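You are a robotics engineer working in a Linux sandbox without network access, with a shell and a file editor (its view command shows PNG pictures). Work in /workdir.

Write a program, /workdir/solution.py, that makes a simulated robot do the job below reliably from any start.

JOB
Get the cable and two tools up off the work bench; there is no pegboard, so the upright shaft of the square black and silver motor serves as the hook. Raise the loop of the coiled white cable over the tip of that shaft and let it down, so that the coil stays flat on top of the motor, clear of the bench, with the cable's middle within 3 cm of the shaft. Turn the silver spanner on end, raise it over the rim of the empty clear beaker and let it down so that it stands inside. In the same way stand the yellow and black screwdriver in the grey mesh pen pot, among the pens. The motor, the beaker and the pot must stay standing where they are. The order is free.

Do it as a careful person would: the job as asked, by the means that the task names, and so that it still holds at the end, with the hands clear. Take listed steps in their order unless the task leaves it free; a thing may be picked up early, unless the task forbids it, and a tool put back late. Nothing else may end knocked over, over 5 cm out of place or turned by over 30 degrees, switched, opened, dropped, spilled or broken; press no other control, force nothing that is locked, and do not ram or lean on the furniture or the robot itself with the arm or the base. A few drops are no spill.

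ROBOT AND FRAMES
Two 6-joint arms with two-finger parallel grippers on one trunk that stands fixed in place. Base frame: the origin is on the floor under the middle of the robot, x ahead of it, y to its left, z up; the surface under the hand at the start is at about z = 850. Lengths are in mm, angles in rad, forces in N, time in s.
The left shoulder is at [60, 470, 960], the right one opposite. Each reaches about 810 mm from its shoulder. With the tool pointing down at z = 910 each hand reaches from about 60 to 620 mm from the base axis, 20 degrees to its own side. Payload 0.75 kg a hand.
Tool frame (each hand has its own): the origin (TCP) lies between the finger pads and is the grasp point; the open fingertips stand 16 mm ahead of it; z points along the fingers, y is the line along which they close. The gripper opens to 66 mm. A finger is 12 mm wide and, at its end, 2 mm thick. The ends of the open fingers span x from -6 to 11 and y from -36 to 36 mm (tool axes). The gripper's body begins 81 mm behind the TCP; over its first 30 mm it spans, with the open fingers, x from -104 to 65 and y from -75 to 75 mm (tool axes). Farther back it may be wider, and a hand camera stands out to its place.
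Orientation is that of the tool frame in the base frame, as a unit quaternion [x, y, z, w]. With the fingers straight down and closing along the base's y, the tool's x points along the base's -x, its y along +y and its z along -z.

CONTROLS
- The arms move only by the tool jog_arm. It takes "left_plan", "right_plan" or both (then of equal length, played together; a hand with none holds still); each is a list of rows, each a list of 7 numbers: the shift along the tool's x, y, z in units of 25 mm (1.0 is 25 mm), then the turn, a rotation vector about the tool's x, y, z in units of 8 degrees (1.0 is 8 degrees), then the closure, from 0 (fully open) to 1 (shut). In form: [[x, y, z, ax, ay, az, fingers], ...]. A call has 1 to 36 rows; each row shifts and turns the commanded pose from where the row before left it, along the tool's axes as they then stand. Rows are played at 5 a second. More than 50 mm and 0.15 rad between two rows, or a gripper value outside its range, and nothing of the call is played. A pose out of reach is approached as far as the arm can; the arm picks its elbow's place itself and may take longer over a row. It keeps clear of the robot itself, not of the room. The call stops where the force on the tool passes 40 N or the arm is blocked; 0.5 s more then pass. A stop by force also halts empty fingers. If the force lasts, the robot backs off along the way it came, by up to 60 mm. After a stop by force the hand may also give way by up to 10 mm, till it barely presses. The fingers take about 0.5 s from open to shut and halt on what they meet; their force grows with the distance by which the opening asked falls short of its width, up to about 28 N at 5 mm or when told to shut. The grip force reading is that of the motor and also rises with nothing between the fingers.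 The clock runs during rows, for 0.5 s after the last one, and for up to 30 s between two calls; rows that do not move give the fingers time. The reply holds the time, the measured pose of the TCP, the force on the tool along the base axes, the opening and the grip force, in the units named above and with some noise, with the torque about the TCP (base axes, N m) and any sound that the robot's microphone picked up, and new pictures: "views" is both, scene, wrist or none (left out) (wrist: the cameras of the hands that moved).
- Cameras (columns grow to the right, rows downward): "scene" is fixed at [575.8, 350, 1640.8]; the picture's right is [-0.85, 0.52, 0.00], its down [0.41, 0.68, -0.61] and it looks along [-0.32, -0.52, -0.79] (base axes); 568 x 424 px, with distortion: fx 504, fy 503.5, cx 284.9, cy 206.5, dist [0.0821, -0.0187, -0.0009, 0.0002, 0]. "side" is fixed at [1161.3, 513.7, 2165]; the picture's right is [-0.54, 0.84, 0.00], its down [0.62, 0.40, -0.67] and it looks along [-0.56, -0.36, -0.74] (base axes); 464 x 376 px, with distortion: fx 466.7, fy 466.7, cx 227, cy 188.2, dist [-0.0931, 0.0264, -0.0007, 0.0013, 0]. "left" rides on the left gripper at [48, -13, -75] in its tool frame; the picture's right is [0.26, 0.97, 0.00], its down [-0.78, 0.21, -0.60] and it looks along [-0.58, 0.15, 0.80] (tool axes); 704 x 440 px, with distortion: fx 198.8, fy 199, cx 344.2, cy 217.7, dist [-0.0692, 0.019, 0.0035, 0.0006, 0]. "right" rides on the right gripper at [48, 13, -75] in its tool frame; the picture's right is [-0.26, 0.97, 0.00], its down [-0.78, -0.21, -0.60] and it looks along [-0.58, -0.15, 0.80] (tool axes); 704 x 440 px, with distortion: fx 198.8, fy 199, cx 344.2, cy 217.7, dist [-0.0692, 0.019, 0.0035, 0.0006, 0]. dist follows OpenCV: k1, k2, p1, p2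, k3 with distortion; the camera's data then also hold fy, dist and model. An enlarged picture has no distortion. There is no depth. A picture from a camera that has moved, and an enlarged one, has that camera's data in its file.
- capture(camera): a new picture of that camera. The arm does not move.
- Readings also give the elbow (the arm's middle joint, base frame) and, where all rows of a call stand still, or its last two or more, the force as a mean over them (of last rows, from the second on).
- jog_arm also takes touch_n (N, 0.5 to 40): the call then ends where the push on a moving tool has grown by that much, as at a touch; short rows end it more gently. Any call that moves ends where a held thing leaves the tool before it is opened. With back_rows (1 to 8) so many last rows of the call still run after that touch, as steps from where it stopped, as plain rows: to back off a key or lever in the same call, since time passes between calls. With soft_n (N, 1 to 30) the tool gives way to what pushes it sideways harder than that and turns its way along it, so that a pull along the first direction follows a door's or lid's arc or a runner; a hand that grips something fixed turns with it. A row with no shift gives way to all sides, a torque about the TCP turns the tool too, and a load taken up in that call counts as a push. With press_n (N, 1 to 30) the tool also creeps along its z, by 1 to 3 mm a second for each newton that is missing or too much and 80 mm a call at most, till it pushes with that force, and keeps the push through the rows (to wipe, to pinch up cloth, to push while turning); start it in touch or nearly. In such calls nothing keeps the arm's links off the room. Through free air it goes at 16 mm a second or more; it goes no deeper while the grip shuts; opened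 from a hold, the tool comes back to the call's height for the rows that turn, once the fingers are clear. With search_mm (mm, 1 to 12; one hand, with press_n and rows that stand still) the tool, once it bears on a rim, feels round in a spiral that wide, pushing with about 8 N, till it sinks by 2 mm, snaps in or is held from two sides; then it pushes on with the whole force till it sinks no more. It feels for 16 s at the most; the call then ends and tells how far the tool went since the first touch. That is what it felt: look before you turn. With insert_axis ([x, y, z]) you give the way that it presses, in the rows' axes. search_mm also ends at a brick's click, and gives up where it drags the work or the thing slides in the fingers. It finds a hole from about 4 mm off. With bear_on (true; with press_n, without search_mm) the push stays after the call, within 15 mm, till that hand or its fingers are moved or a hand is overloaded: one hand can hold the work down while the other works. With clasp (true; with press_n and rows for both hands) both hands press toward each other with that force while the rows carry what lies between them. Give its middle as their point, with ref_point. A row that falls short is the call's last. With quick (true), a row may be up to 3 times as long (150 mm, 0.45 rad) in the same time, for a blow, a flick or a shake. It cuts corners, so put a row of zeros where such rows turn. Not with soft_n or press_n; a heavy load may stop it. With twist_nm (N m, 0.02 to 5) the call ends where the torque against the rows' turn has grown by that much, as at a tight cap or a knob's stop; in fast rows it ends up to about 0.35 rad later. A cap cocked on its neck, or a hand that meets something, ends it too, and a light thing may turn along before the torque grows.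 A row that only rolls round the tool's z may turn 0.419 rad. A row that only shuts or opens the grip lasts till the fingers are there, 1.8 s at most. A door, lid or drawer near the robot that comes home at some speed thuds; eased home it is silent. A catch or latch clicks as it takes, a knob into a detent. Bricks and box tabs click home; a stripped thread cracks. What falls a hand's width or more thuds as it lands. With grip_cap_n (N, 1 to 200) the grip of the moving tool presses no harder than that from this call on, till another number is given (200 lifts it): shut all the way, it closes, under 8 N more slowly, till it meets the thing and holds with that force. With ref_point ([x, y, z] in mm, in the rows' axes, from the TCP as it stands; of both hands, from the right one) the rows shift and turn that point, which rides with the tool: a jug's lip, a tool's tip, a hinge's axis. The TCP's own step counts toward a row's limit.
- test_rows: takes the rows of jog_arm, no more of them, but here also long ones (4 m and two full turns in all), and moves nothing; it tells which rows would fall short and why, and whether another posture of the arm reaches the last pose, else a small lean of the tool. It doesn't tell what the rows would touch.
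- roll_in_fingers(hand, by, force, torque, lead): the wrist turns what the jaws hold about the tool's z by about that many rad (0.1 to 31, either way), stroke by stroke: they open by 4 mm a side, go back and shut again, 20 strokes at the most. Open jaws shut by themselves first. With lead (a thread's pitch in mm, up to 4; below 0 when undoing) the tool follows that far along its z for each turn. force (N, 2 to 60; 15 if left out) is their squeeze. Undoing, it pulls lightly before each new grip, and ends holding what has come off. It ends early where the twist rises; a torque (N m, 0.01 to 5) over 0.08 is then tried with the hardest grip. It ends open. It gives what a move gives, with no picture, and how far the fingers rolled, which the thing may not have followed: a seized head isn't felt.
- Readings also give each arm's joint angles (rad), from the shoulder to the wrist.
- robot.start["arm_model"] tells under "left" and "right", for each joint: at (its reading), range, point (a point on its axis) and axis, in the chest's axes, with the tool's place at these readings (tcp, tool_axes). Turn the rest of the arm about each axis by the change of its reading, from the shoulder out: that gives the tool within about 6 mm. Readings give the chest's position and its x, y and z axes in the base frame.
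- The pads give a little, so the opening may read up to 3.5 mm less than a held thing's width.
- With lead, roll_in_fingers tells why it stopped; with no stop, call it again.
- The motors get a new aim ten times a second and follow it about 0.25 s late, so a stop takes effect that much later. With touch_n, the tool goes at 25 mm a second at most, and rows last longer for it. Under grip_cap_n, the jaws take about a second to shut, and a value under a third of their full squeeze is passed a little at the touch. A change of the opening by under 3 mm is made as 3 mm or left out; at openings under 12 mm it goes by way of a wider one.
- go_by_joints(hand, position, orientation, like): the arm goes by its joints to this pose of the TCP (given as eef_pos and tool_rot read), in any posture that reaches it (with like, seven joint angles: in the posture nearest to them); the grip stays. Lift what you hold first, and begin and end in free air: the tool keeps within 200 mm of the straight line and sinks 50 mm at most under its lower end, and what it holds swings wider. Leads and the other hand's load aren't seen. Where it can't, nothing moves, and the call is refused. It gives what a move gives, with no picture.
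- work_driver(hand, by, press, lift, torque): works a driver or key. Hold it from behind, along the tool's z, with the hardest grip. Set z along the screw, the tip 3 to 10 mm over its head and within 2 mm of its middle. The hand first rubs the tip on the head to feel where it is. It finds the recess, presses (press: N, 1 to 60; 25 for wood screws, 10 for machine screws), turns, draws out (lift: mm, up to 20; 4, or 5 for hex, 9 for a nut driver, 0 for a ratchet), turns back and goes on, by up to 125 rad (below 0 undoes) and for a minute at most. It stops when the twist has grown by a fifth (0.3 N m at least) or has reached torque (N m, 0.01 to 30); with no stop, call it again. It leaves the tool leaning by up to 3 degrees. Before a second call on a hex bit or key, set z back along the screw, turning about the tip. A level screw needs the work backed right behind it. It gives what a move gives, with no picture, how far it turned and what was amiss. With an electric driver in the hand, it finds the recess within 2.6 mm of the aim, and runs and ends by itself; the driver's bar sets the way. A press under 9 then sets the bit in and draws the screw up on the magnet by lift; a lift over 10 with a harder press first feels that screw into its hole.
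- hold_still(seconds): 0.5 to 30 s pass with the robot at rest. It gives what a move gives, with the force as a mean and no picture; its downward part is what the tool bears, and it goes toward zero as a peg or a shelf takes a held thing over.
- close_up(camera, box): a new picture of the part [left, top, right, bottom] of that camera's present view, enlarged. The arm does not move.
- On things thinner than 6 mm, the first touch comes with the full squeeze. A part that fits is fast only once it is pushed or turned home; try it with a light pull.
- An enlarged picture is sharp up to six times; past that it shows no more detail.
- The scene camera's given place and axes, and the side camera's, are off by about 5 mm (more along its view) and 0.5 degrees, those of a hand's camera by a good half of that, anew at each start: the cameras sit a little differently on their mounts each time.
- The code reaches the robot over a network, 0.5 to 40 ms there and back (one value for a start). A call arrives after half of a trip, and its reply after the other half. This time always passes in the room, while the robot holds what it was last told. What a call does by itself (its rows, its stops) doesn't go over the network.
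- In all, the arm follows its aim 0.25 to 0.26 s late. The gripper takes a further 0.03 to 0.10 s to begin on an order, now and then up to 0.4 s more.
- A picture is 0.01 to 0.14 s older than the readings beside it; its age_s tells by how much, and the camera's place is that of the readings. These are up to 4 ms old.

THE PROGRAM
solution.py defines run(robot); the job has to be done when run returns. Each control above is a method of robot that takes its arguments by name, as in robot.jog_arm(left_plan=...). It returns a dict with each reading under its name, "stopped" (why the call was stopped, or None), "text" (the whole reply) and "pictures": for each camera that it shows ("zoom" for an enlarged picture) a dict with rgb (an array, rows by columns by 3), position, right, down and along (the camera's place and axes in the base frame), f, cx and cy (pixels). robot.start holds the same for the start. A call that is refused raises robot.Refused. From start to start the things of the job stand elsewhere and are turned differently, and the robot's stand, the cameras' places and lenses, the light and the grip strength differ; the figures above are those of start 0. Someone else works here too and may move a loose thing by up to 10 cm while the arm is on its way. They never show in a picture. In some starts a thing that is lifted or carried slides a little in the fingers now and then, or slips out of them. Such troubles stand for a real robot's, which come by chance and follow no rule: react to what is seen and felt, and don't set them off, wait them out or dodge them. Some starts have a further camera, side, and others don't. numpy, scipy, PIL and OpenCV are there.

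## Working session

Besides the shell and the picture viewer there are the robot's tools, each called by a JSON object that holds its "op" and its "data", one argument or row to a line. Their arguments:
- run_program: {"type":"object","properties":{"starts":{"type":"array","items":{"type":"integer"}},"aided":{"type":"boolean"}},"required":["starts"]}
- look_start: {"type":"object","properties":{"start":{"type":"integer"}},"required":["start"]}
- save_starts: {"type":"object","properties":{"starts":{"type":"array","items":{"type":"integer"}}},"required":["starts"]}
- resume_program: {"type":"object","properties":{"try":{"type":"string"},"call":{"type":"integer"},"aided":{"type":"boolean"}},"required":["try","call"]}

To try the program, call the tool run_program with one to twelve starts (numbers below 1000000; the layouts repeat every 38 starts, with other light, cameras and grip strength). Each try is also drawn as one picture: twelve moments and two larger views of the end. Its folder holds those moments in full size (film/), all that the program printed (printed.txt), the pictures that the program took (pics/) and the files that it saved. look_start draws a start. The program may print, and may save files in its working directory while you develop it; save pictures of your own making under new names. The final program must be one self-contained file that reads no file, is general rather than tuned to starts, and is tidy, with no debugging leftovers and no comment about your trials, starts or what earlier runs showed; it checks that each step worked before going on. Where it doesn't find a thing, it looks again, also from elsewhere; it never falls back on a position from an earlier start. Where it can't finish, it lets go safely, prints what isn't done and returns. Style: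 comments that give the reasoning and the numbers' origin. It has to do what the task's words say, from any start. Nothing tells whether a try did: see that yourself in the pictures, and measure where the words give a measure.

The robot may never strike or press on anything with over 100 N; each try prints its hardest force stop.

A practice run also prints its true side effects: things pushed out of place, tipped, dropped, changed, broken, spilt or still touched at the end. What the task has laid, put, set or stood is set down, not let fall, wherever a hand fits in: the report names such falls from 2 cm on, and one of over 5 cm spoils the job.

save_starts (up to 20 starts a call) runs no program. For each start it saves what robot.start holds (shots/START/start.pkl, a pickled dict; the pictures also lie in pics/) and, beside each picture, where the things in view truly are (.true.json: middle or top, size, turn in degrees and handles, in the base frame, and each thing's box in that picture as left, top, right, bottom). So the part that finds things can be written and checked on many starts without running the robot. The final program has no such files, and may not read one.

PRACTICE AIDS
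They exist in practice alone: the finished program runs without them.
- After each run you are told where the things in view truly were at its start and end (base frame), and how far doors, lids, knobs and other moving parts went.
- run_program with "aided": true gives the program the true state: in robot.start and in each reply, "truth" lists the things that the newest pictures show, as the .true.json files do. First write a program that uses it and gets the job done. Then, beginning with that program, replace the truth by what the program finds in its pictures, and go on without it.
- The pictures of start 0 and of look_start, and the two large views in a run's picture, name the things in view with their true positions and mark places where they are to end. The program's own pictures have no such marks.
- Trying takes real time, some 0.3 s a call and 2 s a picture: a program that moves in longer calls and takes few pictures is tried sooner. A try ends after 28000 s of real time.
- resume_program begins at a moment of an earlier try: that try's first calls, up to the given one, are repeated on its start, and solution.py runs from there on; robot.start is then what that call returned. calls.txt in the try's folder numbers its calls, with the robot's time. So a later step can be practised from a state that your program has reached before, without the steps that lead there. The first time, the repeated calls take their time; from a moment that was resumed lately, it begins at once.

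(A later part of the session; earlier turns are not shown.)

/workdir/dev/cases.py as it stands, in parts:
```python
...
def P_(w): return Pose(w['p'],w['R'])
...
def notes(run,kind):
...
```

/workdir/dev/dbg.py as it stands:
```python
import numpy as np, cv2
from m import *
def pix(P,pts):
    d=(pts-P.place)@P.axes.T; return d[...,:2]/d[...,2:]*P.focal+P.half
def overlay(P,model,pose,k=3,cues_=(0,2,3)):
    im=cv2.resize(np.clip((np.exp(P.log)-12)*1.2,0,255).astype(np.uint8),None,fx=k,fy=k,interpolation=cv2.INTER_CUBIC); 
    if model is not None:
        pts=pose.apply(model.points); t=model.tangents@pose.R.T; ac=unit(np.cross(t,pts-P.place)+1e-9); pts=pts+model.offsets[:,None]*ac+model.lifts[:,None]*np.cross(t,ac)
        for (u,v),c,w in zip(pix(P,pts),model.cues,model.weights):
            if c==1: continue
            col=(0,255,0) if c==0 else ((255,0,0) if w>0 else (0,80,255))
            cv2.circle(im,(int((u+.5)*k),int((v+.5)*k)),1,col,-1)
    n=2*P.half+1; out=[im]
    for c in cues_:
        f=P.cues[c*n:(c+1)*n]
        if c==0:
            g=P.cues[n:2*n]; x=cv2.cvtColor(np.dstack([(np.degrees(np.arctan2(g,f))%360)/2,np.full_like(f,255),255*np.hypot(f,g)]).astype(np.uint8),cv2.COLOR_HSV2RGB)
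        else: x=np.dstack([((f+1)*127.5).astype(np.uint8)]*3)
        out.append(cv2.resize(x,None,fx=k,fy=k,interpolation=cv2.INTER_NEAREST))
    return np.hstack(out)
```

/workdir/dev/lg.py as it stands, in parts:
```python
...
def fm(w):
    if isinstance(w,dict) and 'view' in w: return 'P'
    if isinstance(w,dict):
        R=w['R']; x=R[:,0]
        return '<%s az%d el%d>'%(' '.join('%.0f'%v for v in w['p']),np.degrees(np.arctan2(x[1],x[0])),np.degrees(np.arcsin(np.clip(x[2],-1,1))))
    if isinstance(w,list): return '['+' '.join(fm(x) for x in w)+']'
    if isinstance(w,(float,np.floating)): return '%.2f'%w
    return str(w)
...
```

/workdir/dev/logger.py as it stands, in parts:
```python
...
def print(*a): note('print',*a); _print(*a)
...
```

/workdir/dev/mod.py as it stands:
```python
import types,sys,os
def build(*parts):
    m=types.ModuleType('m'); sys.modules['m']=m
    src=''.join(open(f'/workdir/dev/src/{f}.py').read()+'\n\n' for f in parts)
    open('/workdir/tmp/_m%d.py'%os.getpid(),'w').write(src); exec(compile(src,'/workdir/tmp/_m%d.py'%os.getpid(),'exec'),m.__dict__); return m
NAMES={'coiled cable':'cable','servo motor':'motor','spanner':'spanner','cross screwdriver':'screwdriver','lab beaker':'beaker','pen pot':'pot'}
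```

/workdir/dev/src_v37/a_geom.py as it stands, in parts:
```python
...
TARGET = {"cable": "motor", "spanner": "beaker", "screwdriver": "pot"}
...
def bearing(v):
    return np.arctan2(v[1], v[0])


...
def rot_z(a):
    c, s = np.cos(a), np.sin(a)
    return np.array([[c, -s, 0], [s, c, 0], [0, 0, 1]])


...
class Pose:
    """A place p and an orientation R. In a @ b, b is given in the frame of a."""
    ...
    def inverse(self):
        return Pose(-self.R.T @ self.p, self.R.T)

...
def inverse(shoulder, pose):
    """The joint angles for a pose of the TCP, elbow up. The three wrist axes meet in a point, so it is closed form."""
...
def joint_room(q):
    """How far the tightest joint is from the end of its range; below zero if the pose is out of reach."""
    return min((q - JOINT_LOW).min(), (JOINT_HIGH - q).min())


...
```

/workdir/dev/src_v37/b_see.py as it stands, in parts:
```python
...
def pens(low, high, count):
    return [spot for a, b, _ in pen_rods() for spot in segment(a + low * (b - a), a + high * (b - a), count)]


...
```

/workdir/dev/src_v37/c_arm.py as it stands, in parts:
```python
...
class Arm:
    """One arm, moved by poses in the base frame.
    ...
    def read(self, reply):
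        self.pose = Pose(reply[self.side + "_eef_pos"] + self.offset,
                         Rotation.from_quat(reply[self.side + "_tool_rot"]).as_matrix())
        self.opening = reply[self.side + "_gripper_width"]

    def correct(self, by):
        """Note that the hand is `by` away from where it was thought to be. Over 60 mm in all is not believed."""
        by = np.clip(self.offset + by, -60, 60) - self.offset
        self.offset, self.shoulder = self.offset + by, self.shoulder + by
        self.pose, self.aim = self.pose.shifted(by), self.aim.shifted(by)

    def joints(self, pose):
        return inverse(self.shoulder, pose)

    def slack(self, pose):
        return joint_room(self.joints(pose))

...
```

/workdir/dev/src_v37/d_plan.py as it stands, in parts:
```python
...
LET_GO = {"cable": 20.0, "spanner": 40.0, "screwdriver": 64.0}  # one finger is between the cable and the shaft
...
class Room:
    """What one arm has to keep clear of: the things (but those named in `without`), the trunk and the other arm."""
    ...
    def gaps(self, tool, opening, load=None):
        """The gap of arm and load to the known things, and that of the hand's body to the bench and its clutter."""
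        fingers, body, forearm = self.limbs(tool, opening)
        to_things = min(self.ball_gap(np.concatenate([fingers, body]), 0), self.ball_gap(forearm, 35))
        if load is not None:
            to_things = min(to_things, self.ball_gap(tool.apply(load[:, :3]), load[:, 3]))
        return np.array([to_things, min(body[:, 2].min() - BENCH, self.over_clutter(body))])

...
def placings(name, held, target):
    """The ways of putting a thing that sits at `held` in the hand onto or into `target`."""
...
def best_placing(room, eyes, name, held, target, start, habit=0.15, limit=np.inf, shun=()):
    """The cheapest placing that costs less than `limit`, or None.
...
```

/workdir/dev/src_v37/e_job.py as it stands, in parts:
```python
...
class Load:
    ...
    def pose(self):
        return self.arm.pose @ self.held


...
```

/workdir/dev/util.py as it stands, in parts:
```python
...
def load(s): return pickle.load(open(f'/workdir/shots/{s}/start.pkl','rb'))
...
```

```bash
cd /workdir/dev; python lg.py 039_start639 0 75 | grep -v "hover\|close_up\|capture" | cut -c1-260
```

```text
0 start
1 t19 l 11  d220 c0.00 [ 196.5  299.7 1128.4] w 65.9 F [ 5.9 -9.5  7.5] 
2 t19 l 1  d4 c0.00 [ 194.3  302.  1130.1] w 65.9 F [ 7.2 -6.9  6.2] 
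3 t22 r 10  d200 c0.00 [ 196.7 -299.2 1130.2] w 65.9 F [7.4 8.1 6.7] 
4 t23 r 1  d4 c0.00 [ 193.2 -302.6 1129.5] w 65.9 F [7.2 7.7 6.6] 
9 t29 r 13  d257 c0.48 [ 343.7 -103.9 1025.6] w 34.0 F [-4.1 -8.6  0.6] 
10 t30 r 1  d7 c0.48 [ 346.3  -97.2 1021.3] w 34.0 F [ -6.3 -11.8  -2.3] 
     # lookout cable True <470 -55 856 az-90 el0> [[0.96 <479 -52 856 az-90 el0>] [0.86 <483 -52 856 az-98 el0>] [0.84 <473 -52 856 az-84 el0>]] P <346 -97 1021 az-160 el-37>  TRUE [468 -77 857] -90
14 t35 r 7  d141 c0.48 [461.6 -21.7 988.5] w 34.0 F [-13.3 -17.8  -3.5] 
15 t36 r 1  d4 c0.48 [464.9 -24.6 986.1] w 34.0 F [-1.  -0.3  2.5] 
16 t37 r 6  d69 c0.48 [465.8 -26.  922.4] w 34.0 F [2.6 3.4 7. ] 
17 t38 r 1  d6 c0.48 [464.  -27.1 916.8] w 34.0 F [2.6 1.8 6.5] 
19 t39 r 3  d30 c0.48 [462.3 -30.9 887.2] w 34.0 F [1.7 3.3 6.1] 
20 t43 r 16 P d0 c0.48 [462.8 -30.1 868.6] w 34.3 F [-1.7 -0.1  6.8] 
21 t45 r 6 P d0 c0.48 [462.8 -30.2 868.6] w 34.2 F [-0.2  1.5  8.5] 
     # down cable 1.68 <454 -28 867 az-162 el-38> <454 -26 869 az-162 el-38>  TRUE [468 -77 857] -90
23 t47 r 6 P d0 c1.00 [464.5 -31.1 868.6] w 12.5 F [4.2 4.7 9.4] 
     # shut cable 12.50 <457 -31 867 az-162 el-38>  TRUE [479 -80 857] -81
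24 t50 r 11  d130 c1.00 [460.4 -32.3 962.8] w 12.0 F [ -0.3  -0.3 -10.6] 
25 t54 r 16  d78 c1.00 [ 533.    -6.6 1011.1] w 12.0 F [-23.3 -18.5  -9.2] 
26 t55 r 3  d26 c1.00 [535.8  -6.1 988.6] w 12.0 F [-2.4 -3.6  3.2] 
     # sight cable 1.18 1.72 2 <566 -12 978 az-44 el0> <566 -13 976 az-31 el0> <574 -20 850 az40 el0> [P P] False <536 -6 989 az-114 el-38>  TRUE [581 -27 976] -31
     # print Setback: the hand cannot bring the cable to its place as it holds it. 
29 t64 r 15  d76 c1.00 [464.3 -29.4 986.2] w 12.0 F [ 9.2 13.   2.8] 
30 t65 r 2  d13 c1.00 [463.1 -29.6 985.7] w 12.0 F [ 7.3  7.5 -4.7] 
31 t66 r 2  d13 c1.00 [461.4 -30.4 995.1] w 12.0 F [ 3.1  5.1 -6.7] 
32 t68 r 8  d87 c1.00 [463.  -29.4 938.4] w 12.0 F [1.8 3.  6.4] 
33 t69 r 3  d30 c1.00 [463.  -31.6 906.4] w 12.0 F [ -6.4 -10.2   1.8] 
34 t73 r 16 P d0 c1.00 [464.7 -29.4 871. ] w 12.0 F [1.4 4.3 9. ] 
35 t75 r 6 P d0 c1.00 [464.6 -29.3 870.7] w 12.0 F [0.4 1.8 6.6] 
36 t76 r 3  d15 c0.48 [463.1 -31.  868.5] w 33.6 F [ 0.7  0.3 -2.8] 
37 t79 r 12  d143 c0.48 [462.5 -31.  995.6] w 34.2 F [-0.8 -0.4 -8.2] 
38 t83 r 18  d376 c0.48 [ 195.5 -299.2 1152.7] w 34.2 F [5.2 8.4 8.8] 
39 t84 r 2  d23 c0.48 [ 192.4 -303.  1130.5] w 34.2 F [7.  7.7 8.9] 
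44 t90 r 13  d291 c0.48 [ 435.3 -182.6 1023.8] w 34.2 F [-11.   -5.2  -1.5] 
45 t91 r 1  d5 c0.48 [ 439.4 -181.7 1022.6] w 34.2 F [-12.4  -5.7  -4. ] 
     # lookout cable True <479 -56 856 az-77 el0> [[1.00 <480 -52 856 az-78 el0>] [0.87 <484 -51 856 az-84 el0>] [0.87 <474 -54 856 az-71 el0>]] P <439 -182 1023 az-107 el-38>  TRUE [481 -78 857] -78
49 t96 r 6  d138 c0.48 [450.8 -48.2 985.9] w 34.2 F [-11.6 -13.   -2.6] 
50 t98 r 6  d69 c0.48 [452.5 -47.2 923.7] w 34.2 F [3.  1.2 6.7] 
51 t99 r 1  d8 c0.48 [449.3 -48.2 917.8] w 34.2 F [1.7 2.5 6.8] 
53 t100 r 3  d31 c0.48 [453.7 -50.5 885.8] w 34.2 F [2.2 1.5 6.4] 
54 t104 r 16 P d0 c0.48 [454.7 -49.3 867.9] w 33.7 F [-1.4 -3.3  7.9] 
55 t106 r 6 P d0 c0.48 [454.6 -49.3 867.9] w 33.9 F [-1.2 -1.8  8. ] 
     # down cable 0.98 <448 -51 867 az-111 el-38> <450 -51 868 az-111 el-38>  TRUE [481 -78 857] -78
57 t108 r 6 P d0 c1.00 [456.8 -50.8 867.7] w 11.1 F [ 0.2 -2.3  8. ] 
     # shut cable 11.10 <456 -53 867 az-111 el-38>  TRUE [489 -80 857] -77
58 t111 r 11  d130 c1.00 [450.7 -53.2 963.6] w 10.8 F [-0.1 -1.3 -9.8] 
59 t114 r 12  d105 c1.00 [ 541.4    1.4 1007.7] w 10.6 F [-21.9 -18.7  -6.8] 
60 t115 r 2  d23 c1.00 [544.6   1.8 987.1] w 10.6 F [-16.4 -14.   -4.1] 
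61 t116 r 1  d4 c1.00 [543.3  -0.4 975.2] w 10.6 F [12.9 12.1  5.2] 
62 t116 r 1  d10 c1.00 [543.1  -0.8 971.3] w 10.6 F [23.8 21.   4. ] 
     # sight cable 1.13 1.61 2 <573 -10 960 az-90 el0> <574 -9 962 az-85 el-1> <574 -20 850 az39 el0> [P P] False <543 -1 971 az-120 el-37>  TRUE [571 -35 959] -84
65 t124 r 2  d12 c1.00 [542.5  -0.5 994.6] w 10.6 F [-14.7 -13.9  -8.8] 
66 t124 r 1  d12 c1.00 [542.4   1.  992.5] w 10.6 F [-23.7 -22.2  -8.1] 
67 t125 r 1  d9 c1.00 [542.2   1.7 984.1] w 10.6 F [-22.3 -21.1  -6.5] 
68 t129 r 16 P d0 c1.00 [543.6   3.7 938.1] w 10.6 F [18.  16.3 11.6] 
69 t131 r 6 P d0 c1.00 [544.1   4.2 938. ] w 10.6 F [17.2 15.  13.3] 
     # lowered cable 2.98 <543 -0 935 az-124 el-35> <544 2 938 az-124 el-36>  TRUE [569 -32 927] -89
     # sight cable 1.05 1.56 2 <574 -6 926 az-89 el0> <574 -10 926 az-92 el0> <574 -20 850 az39 el0> [P P] True <544 2 935 az-124 el-36>  TRUE [569 -32 927] -89
72 t133 r 3  d15 c0.70 [540.9   3.  938.4] w 20.6 F [-13.  -11.3  -4. ] 
73 t136 r 11  d40 c0.70 [540.9   2.7 984.3] w 20.6 F [-24.1 -20.6  -7.6] 
74 t136 r 1  d0 c0.70 [541.1   2.7 984.7] w 20.6 F [-23.  -19.1  -7.4] 
75 t137 r 1  d8 c0.70 [540.6   2.2 993.1] w 20.6 F [-23.8 -21.6  -7.4] 
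```

```bash
cd /workdir/dev; python lg.py 039_start628 0 400 q | grep -v "hover" | cut -c1-260; grep -l "cannot bring" ../runs/03[4-9]*/printed.txt | xargs grep -c "cannot bring"; cat plantest.py | head -60
```

```text
     # lookout cable True <256 3 856 az-88 el0> [[0.86 <244 18 856 az-93 el0>] [0.73 <249 17 856 az-100 el0>] [0.35 <232 31 856 az-84 el0>]] P <145 6 993 az-138 el-38>  TRUE [248 -17 857] -90
     # down cable -1.82 <234 24 867 az-146 el-38> <234 21 865 az-146 el-37>  TRUE [248 -17 857] -90
     # shut cable 12.10 <230 26 867 az-147 el-38>  TRUE [237 -17 859] -98
     # sight cable 1.33 1.78 2 <465 -65 971 az-165 el0> <465 -72 977 az-164 el-3> <454 -69 850 az7 el0> [P P] False <476 -37 982 az144 el-37>  TRUE [440 -76 976] -165
     # lowered cable 1.61 <475 -36 932 az143 el-31> <478 -38 934 az143 el-32>  TRUE [442 -70 927] -165
     # sight cable 1.41 1.78 2 <467 -67 926 az-164 el0> <467 -68 926 az-165 el0> <454 -69 850 az7 el0> [P P] True <478 -38 932 az143 el-32>  TRUE [442 -70 927] -165
     # standing motor [[0.64 <462 -70 850 az9 el0>]] 1.00  TRUE [447 -69 897] -83
     # standing motor [[0.68 <444 -69 850 az7 el0>]] 1.00  TRUE [447 -69 897] -83
     # in place cable 0.85  TRUE [441 -70 927] -164
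     # lookout spanner True <295 -199 854 az-78 el0> [[0.71 <320 -219 854 az-72 el0>] [0.59 <317 -207 854 az-71 el0>] [0.57 <323 -224 854 az106 el0>]] P <285 -138 1025 az-78 el20>  TRUE [ 287 -201  854] 102
     # down spanner 2.05 <283 -165 867 az-70 el20> <283 -164 869 az-70 el19>  TRUE [ 287 -201  854] 102
     # down spanner -0.60 <282 -166 867 az-67 el20> <286 -159 866 az-68 el18>  TRUE [ 287 -201  854] 102
     # shut spanner 13.70 <284 -163 867 az-68 el18>  TRUE [ 291 -200  854] 103
     # hand spanner 0.52 [16 -8 12] 2 [P P] False <432 -186 1111 az-89 el-56>  TRUE [ 438 -190 1097] 69
     # sight spanner 1.16 1.48 2 <448 -190 1085 az-88 el-76> <445 -191 1095 az-110 el-75> <430 -194 850 az0 el0> [P P] False <448 -194 1123 az-89 el-56>  TRUE [ 438 -190 1097] 69
     # hand spanner 0.60 [ 2  2 -4] 2 [P P] False <432 -181 1093 az-80 el-54>  TRUE [ 426 -178 1066] 88
     # sight spanner 1.11 1.52 2 <433 -177 1062 az-90 el-75> <433 -175 1069 az-89 el-75> <430 -194 850 az0 el0> [P P] False <434 -179 1089 az-80 el-54>  TRUE [ 426 -178 1066] 88
     # print Setback: the hand cannot bring the spanner to its place as it holds it. 
     # standing motor [[0.63 <462 -70 850 az9 el0>]] 1.00  TRUE [447 -69 897] -83
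     # standing motor [[0.68 <444 -69 850 az7 el0>]] 1.00  TRUE [447 -69 897] -83
     # in place cable 0.85  TRUE [441 -70 927] -164
     # lookout spanner True <298 -199 854 az-76 el0> [[0.64 <331 -225 854 az107 el0>] [0.60 <323 -205 854 az-71 el0>] [0.53 <324 -206 854 az110 el0>]] P <270 -104 1025 az-72 el31>  TRUE [ 291 -199  854] 104
     # down spanner -0.03 <284 -158 867 az-70 el9> <284 -157 867 az-70 el9>  TRUE [ 291 -199  854] 104
     # down spanner -0.60 <281 -159 867 az-66 el9> <285 -154 866 az-66 el8>  TRUE [ 291 -199  854] 104
     # shut spanner 13.70 <285 -162 866 az-66 el8>  TRUE [ 295 -198  854] 105
     # hand spanner 0.53 [ 16 -10  16] 2 [P P] False <427 -185 1116 az-74 el-66>  TRUE [ 436 -194 1100] 91
     # sight spanner 1.14 1.63 2 <443 -193 1087 az105 el76> <444 -191 1102 az86 el75> <430 -195 850 az0 el0> [P P] False <443 -195 1132 az-74 el-66>  TRUE [ 436 -194 1100] 91
     # hand spanner 0.58 [ 2  4 -4] 2 [P P] False <426 -185 1095 az-63 el-65>  TRUE [ 423 -183 1062] 109
     # sight spanner 1.11 1.42 2 <430 -176 1060 az104 el75> <431 -181 1059 az103 el75> <430 -195 850 az0 el0> [P P] False <428 -181 1091 az-63 el-65>  TRUE [ 423 -183 1062] 109
     # lowered spanner 0.53 <420 -170 967 az-64 el-59> <420 -168 968 az-60 el-59>  TRUE [ 423 -172  936] 111
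     # sight spanner 0.89 1.42 2 <425 -170 937 az112 el69> <433 -172 932 az113 el67> <430 -195 850 az0 el0> [P P] True <420 -168 967 az-60 el-59>  TRUE [ 423 -172  936] 111
     # standing motor [[0.64 <462 -70 850 az9 el0>]] 1.00  TRUE [447 -69 897] -83
     # standing motor [[0.66 <444 -69 850 az7 el0>]] 1.00  TRUE [447 -69 897] -83
     # in place cable 0.84  TRUE [441 -70 927] -164
     # standing beaker [[0.73 <440 -194 850 az0 el0>]] 1.00  TRUE [ 424 -193  897] -81
     # standing beaker [[0.45 <421 -194 850 az0 el0>]] 1.00  TRUE [ 424 -193  897] -81
     # in place spanner 0.80  TRUE [ 419 -176  929] 102
     # lookout screwdriver True <328 198 865 az17 el0> [[0.98 <313 211 865 az19 el0>] [0.97 <317 212 865 az18 el0>] [0.92 <316 215 865 az17 el0>]] P <300 191 1026 az17 el9>  TRUE [326 207 865] 20
     # down screwdriver -1.03 <261 175 867 az19 el9> <263 174 866 az18 el10>  TRUE [326 207 865] 20
     # shut screwdriver 31.20 <257 176 866 az18 el10>  TRUE [328 208 865] 15
     # hand screwdriver 0.49 [  4 -12  -4] 2 [P P] False <327 37 1180 az48 el-61>  TRUE [ 355   48 1106] 24
     # sight screwdriver 1.13 1.88 2 <355 33 1109 az17 el-69> <359 45 1104 az9 el-63> <393 42 850 az108 el0> [P P] False <331 25 1176 az48 el-61>  TRUE [ 355   48 1106] 24
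     # lowered screwdriver 0.78 <361 32 1024 az63 el-63> <364 27 1025 az59 el-64>  TRUE [378  54 951] 36
     # sight screwdriver 0.71 1.76 2 <385 49 951 az15 el-68> <381 47 954 az15 el-70> <393 42 850 az108 el0> [P P] True <364 27 1024 az59 el-64>  TRUE [378  54 951] 36
     # standing motor [[0.64 <462 -70 850 az9 el0>]] 1.00  TRUE [447 -69 897] -83
     # standing motor [[0.65 <444 -69 850 az7 el0>]] 1.00  TRUE [447 -69 897] -83
     # in place cable 0.84  TRUE [441 -70 927] -164
     # standing beaker [[0.72 <440 -195 850 az0 el0>]] 1.00  TRUE [ 424 -193  897] -81
     # standing beaker [[0.45 <421 -194 850 az0 el0>]] 1.00  TRUE [ 424 -193  897] -81
     # in place spanner 0.79  TRUE [ 419 -176  929] 102
     # standing pot [[0.52 <402 42 850 az20 el0>]] 1.00  TRUE [387  45 899] -69
     # standing pot [[0.55 <384 44 850 az41 el0>]] 1.00  TRUE [387  45 899] -69
     # in place screwdriver 0.98  TRUE [372  41 944] 38
     # print The cable is in its place at the motor. 
     # print The spanner is in its place at the beaker. 
     # print The screwdriver is in its place at the pot. 
../runs/036_start402/printed.txt:1
../runs/037_start431/printed.txt:1
../runs/038_start628/printed.txt:2
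../runs/038_start639/printed.txt:6
../runs/039_start628/printed.txt:1
../runs/039_start639/printed.txt:1
import os; os.environ['OPENBLAS_NUM_THREADS']='1'
import time,sys,types,multiprocessing as mp
from util import *
from mod import *
build('a_geom','b_see','c_arm','d_plan','e_job'); from m import *
def lying(x,y,z,yaw): return Pose(np.array([x,y,z],float),rot_z(yaw))
def things_of(T):
    th={}
    def P(n,z,off=0,dy=0):
        t=T[n]; y=np.radians(t['yaw']); return lying(t['centre'][0]+off*np.cos(y),t['centre'][1]+off*np.sin(y),z,y+dy)
    th['cable']=P('coiled cable',856,-21.5); th['motor']=P('servo motor',850); th['spanner']=P('spanner',854,0,np.pi); th['screwdriver']=P('cross screwdriver',865)
    if 'lab beaker' in T: th['beaker']=P('lab beaker',850,2)
    th['pot']=P('pen pot',850); pen=np.array(list(T['pens'])[0]); th['pot'].R=rot_z(bearing(pen-th['pot'].p))
    return th
Room.gap=lambda s,*a:s.gaps(*a).min()
View.share=lambda self,points:(cv2.remap(self.clear,self.project(points).astype(np.float32)[None],None,cv2.INTER_NEAREST)>0).mean()
ORD=[{'c':'cable','p':'spanner','s':'screwdriver'}[c] for c in sys.argv[3]]
def one(a):
    s,ncam=a
    S=load(s); J=Job(types.SimpleNamespace(start=S)); J.things=th=things_of(truth(s)); J.cameras=J.cameras[:ncam]
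    eyes=[c.whole.place for c in J.cameras]; out=[]
    for a in J.arms:
        try: J.room(a).way(a.parked,OPEN)
        except Setback as e: out.append('PARK '+a.side)
        a.pose=a.aim=a.parked
    vis=[]
    for c in J.cameras:
        V=View(S['pictures'][c.name],[x for a in J.arms for x in a.solids()])
        vis+=['%s/%s %.1f'%(n,c.name,V.share(p.apply(MODELS[n].outline))) for n,p in th.items() if V.share(p.apply(MODELS[n].outline))<.9]
    for n in ORD:
        if TARGET[n] not in th: continue
        t0=time.time(); st='grasp'
        try:
            arm,grip=best_grasp([J.room(a,n) for a in J.arms],eyes,n,th[n],th[TARGET[n]],[]); t1=time.time()-t0
            tool=th[n]@grip; held=in_hand(n,grip); room=J.room(arm,n); st='lookout'
            lk=lookout(arm,tool.R,th[n].p); st='way0'; J.room(arm).way(lk,GRIP_OPENING[n]); arm.pose=lk
            st='way1'; J.room(arm).way(raised(arm,tool.shifted(50*UP),70),GRIP_OPENING[n])
            arm.pose=top=raised(arm,tool,130); st='placing'
            pl=best_placing(room,eyes,n,held,th[TARGET[n]],arm.pose); st='way2'
            load_=load_balls(n,held); w=room.way(pl.above,20,load_,np.concatenate([load_balls(n,pivoted(n,held,d)) for d in ((0,.45,.9) if n in LENGTH else (0,))])); g=min(room.gap(p,20,load_) for p in w)
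            tg=th[TARGET[n]]; sh=[]
            for pose in (pl.above,pl.down):
                arm.pose=pose; q=[]
                for c in J.cameras:
                    V=View(S['pictures'][c.name],[x for a in J.arms for x in a.solids()])
                    q.append((V.share((pose@held).apply(MODELS[n].outline)),V.share(tg.apply(MODELS[TARGET[n]].outline))))
                sh.append('%d,%d'%tuple(9.9*np.array(max(q,key=min))))
            out.append('%s %s c%4.1f g%2d/%2d/%2d s%.2f'%(n[:2],arm.side[0],pl.cost,room.gap(tool,GRIP_OPENING[n]),g,room.gap(pl.down,LET_GO[n]),min(arm.slack(p) for p in (tool,pl.above,pl.down))))
            arm.pose=arm.parked; pg=lambda T_,o:min(rod_distance(np.concatenate(room.limbs(T_,o)[:2]),(a_,b_,5)).min() for a_,b_,_ in rods('pot',th['pot'])[1:])
            out[-1]+=' pen%d/%d'%(min(pg(tool.shifted(z*UP),GRIP_OPENING[n]) for z in (0,35,70,105)),min(pg(p_,LET_GO[n]) for p_ in (pl.down,pl.above,pl.away,pl.eased)))
            def near(poses,o,skip):
                return min((round(min(rod_distance(np.concatenate(room.limbs(T_,o)[:2]),r_).min() for r_ in rods(k,th[k])[:2 if k!='pot' else 1])),k[:2]) for k in th if k not in skip for T_ in poses)
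            out[-1]+=' known%d%s/%d%s'%(*near([tool.shifted(z*UP) for z in (0,35,70)],GRIP_OPENING[n],[n]),*near([pl.down,pl.away,pl.eased],LET_GO[n],[n,'motor'] if n=='cable' else [n]))
            th[n]=pl.down@held; J.placed.add(n); arm.pose=raised(arm,pl.away,90); st='park'; J.room(arm).way(arm.parked,LET_GO[n])
        except Setback as e: out.append('%s FAIL %s %s'%(n,st,e))
        for a in J.arms: a.pose=a.parked
    return '%2d '%s+' | '.join(out)+' '+' '.join(vis)
if __name__=='__main__':
    with mp.Pool(2) as p:
        for r in p.imap(one,[(s,int(sys.argv[1])) for s in eval(sys.argv[2])]): print(r,flush=True)
```

```bash
cd /workdir/dev; cat mod.py util.py | head -70; cat cases.py | head -30
```

```text
import types,sys,os
def build(*parts):
    m=types.ModuleType('m'); sys.modules['m']=m
    src=''.join(open(f'/workdir/dev/src/{f}.py').read()+'\n\n' for f in parts)
    open('/workdir/tmp/_m%d.py'%os.getpid(),'w').write(src); exec(compile(src,'/workdir/tmp/_m%d.py'%os.getpid(),'exec'),m.__dict__); return m
NAMES={'coiled cable':'cable','servo motor':'motor','spanner':'spanner','cross screwdriver':'screwdriver','lab beaker':'beaker','pen pot':'pot'}
import pickle, json, numpy as np, cv2, glob, os
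def load(s): return pickle.load(open(f'/workdir/shots/{s}/start.pkl','rb'))
def truth(s):
    T={}
    for f in sorted(glob.glob(f'/workdir/shots/{s}/pics/*.true.json')):
        for t in json.load(open(f))['things']:
            n=t['name']
            if 'top' in t: n+=' top'
            if n=='ballpoint pen':
                T.setdefault('pens',{})[tuple(t['centre'])]=t
            else: T[n]=t
    return T
def montage(ims,cols,path=None,labels=None):
    h=max(i.shape[0] for i in ims); w=max(i.shape[1] for i in ims)
    rows=(len(ims)+cols-1)//cols
    M=np.zeros((rows*h,cols*w,3),np.uint8)
    for k,i in enumerate(ims):
        if i.ndim==2: i=np.dstack([i]*3)
        i=np.ascontiguousarray(i).copy()
        if labels is not None: cv2.putText(i,str(labels[k]),(3,14),cv2.FONT_HERSHEY_SIMPLEX,0.5,(0,255,0),1)
        M[k//cols*h:k//cols*h+i.shape[0],k%cols*w:k%cols*w+i.shape[1]]=i
    if path: cv2.imwrite(path,M[:,:,::-1])
    return M
from scipy.spatial.transform import Rotation as Rot
def proj(c,P):
    d=np.asarray(P,float)-c['position']; z=d@c['along']; x=d@c['right']/z; y=d@c['down']/z
    if 'dist' in c:
        k1,k2,p1,p2,k3=c['dist']; r2=x*x+y*y; g=1+k1*r2+k2*r2*r2+k3*r2**3
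        x,y=x*g+2*p1*x*y+p2*(r2+2*x*x), y*g+p1*(r2+2*y*y)+2*p2*x*y
    return np.stack([c['cx']+c['f']*x,c['cy']+c.get('fy',c['f'])*y],-1)
def corners(t):
    s=np.array(t['size'])/2; R=Rot.from_euler('z',t['yaw'],degrees=True)
    return R.apply([[a*s[0],b*s[1],c*s[2]] for a in (-1,1) for b in (-1,1) for c in (-1,1)])+t['centre']
import os; os.environ['OPENBLAS_NUM_THREADS']='1'
from lg import *
from mod import *
build('a_geom','b_see','c_arm','d_plan','e_job'); from m import *
import m as M_
from dbg import *
import glob
cv2.setNumThreads(1)
def P_(w): return Pose(w['p'],w['R'])
def V_(d):
    if d is None: return None
    v=View.__new__(View); v.__dict__.update(d); v.rgb=cv2.imdecode(d['rgb'],cv2.IMREAD_COLOR); v.clear=cv2.imdecode(d['clear'],0); return v
def Pa_(d,plain=False,centre=None,radius=None):
    p=Patch(V_(d['view']),d['centre'] if centre is None else centre,radius or d['radius'],None if plain else V_(d['earlier'])); p.place=d['place']; return p
def notes(run,kind):
    f=f'/workdir/tmp/notes_{run}.pkl'
    if not os.path.exists(f):
        out=[]; T={}
        for e in pickle.load(open(f'/workdir/runs/{run}/log.pkl','rb')):
            if 'R' in e:
                n=e['n']
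                for t in e['R'].get('truth',[]):
                    if t['name'] in NAMES and 'centre' in t: T[NAMES[t['name']]]=dict(t,n=n)
                if 'left_gripper_width' in e['R']: W={s:(e['R'][s+'_gripper_width'],np.array(e['R'][s+'_eef_pos']),np.array(e['R'][s+'_tool_rot'])) for s in('left','right')}
            elif e['words'][0]!='locate': out.append(dict(run=run,n=n,w=e['words'],T=dict(T),W=W))
        pickle.dump(out,open(f,'wb'))
    return [c for c in pickle.load(open(f,'rb')) if c['w'][0]==kind]
def runs(pat): return sorted((r.split('/')[-2] for p in pat.split(',') for r in glob.glob(f'/workdir/runs/{p}*/log.pkl')),key=lambda r:(r[:3],int(r.split('start')[1])))
def true_mid(c,name): return np.array(c['T'][name]['centre'])
def true_axis(c,name):
```

```bash
cd /workdir/dev; cat > why.py <<'E'
from cases import *
import types
def state(run,n):
    """things (by truth), arms, at the last sight before call n"""
    L=pickle.load(open(f'/workdir/runs/{run}/log.pkl','rb'))
    T={}; pens=[]; S=None
    for e in L:
        if 'R' in e:
            if S is None: S=e['R']
            if e['n']>n: break
            last=e['R'] if 'left_eef_pos' in e['R'] else last
            for t in e['R'].get('truth',[]):
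                if t['name'] in NAMES and 'centre' in t: T[NAMES[t['name']]]=t
                if t['name']=='ballpoint pen' and e['n']==0: pens.append(t['centre'])
    th={}
    def P(n,z,off=0,dy=0):
        t=T[n]; y=np.radians(t['yaw']); return Pose(np.array([t['centre'][0]+off*np.cos(y),t['centre'][1]+off*np.sin(y),z]),rot_z(y+dy))
    th['cable']=P('cable',T['cable']['centre'][2]-1,-21.5); th['motor']=P('motor',850); th['spanner']=P('spanner',854,0,np.pi); th['screwdriver']=P('screwdriver',865)
    th['beaker']=P('beaker',850,2); th['pot']=P('pot',850); th['pot'].R=rot_z(bearing(np.array(pens[0])-th['pot'].p))
    rob=types.SimpleNamespace(start=S); arms=[Arm(rob,s) for s in('left','right')]
    for a in arms: a.read(last)
    eyes=[np.array(S['pictures'][c]['position']) for c in('scene','side')]
    return th,arms,eyes
if __name__=='__main__':
    run,n=sys.argv[1],int(sys.argv[2])
    c=[c for c in notes(run,'sight') if c['n']<=n][-1]; w=c['w']; name=w[1]
    th,arms,eyes=state(run,c['n']); hand=P_(w[10]); arm=min(arms,key=lambda a:np.linalg.norm(a.pose.p-hand.p))
    arm.correct(hand.p-arm.pose.p); seen=P_(w[6]); th[TARGET[name]]=P_(w[7])
    held0=hand.inverse()@P_(w[5])
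    if name=='cable': arm.correct(((seen@held0.inverse()).p-arm.pose.p)*(1,1,0))
    held=arm.pose.inverse()@seen; print('offset',arm.offset)
    room=Room(th,[],arms,arm,(name,))
    for H in (held0,held):
        print('held',H.p)
        for p in placings(name,H,th[TARGET[name]]):
            q=arm.joints(p.above)
            if joint_room(q)>-0.1: print(fm(dict(p=p.above.p,R=p.above.R)),np.round(q*57.3),'slack',['%.2f'%arm.slack(x) for x in(p.above,p.down,p.away)],[room.gaps(x,LET_GO[name]).round() for x in (p.above,p.down,p.away)])
        b=best_placing(room,eyes,name,H,th[TARGET[name]],arm.pose,3.0); print(b and b.cost)
E
python why.py 039_start639 28; python lg.py 039_start628 0 400 | grep -B12 "cannot bring" | cut -c1-200
```

```text
offset [-1.3 -9.1  0. ]
held [  1.  -30.   13.1]
<547 11 985 az-145 el-38> [47. 53. 28. -9. 62. 14.] slack ['-0.06', '0.15', '-0.01'] [array([ 35., 102.]), array([ 0., 62.]), array([30., 94.])]
<539 3 985 az-130 el-38> [44. 47. 40.  4. 56. -7.] slack ['0.14', '0.29', '0.17'] [array([ 35., 102.]), array([ 0., 54.]), array([30., 94.])]
<535 -6 985 az-115 el-38> [ 40.  46.  41.  17.  59. -29.] slack ['0.16', '0.31', '0.19'] [array([ 35., 102.]), array([ 0., 54.]), array([30., 94.])]
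<532 -17 985 az-100 el-38> [ 37.  50.  33.  27.  69. -46.] slack ['0.03', '0.21', '0.07'] [array([35., 82.]), array([ 0., 54.]), array([30., 82.])]
4.253029469841815
held [ -4.  -27.7  19.6]
None
73 t133 r 4  d16 c1.00 [ 428.2 -186.7 1118.7] w 13.7 F [-13.2  -3.5  -7.2] 
74 t134 r 2  d13 c1.00 [ 431.9 -185.5 1110.6] w 13.7 F [-0.6 -1.9  4.2] 
75 close_up scene [68, 154, 324, 424]
76 close_up side [279, 82, 464, 326]
     # hand spanner 0.52 [16 -8 12] 2 [P P] False <432 -186 1111 az-89 el-56>  TRUE [ 438 -190 1097] 69
     # sight spanner 1.16 1.48 2 <448 -190 1085 az-88 el-76> <445 -191 1095 az-110 el-75> <430 -194 850 az0 el0> [P P] False <448 -194 1123 az-89 el-56>  TRUE [ 438 -190 1097] 69
77 t136 r 3  d34 c1.00 [ 418.3 -172.2 1073.3] w 13.7 F [14.7  3.5  2.6] 
78 t137 r 1  d11 c1.00 [ 415.5 -172.8 1080.9] w 13.7 F [13.8  4.1  0.8] 
79 close_up scene [68, 154, 324, 424]
80 close_up side [279, 82, 464, 326]
     # hand spanner 0.60 [ 2  2 -4] 2 [P P] False <432 -181 1093 az-80 el-54>  TRUE [ 426 -178 1066] 88
     # sight spanner 1.11 1.52 2 <433 -177 1062 az-90 el-75> <433 -175 1069 az-89 el-75> <430 -194 850 az0 el0> [P P] False <434 -179 1089 az-80 el-54>  TRUE [ 426 -178 1066] 88
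     # print Setback: the hand cannot bring the spanner to its place as it holds it. 
```

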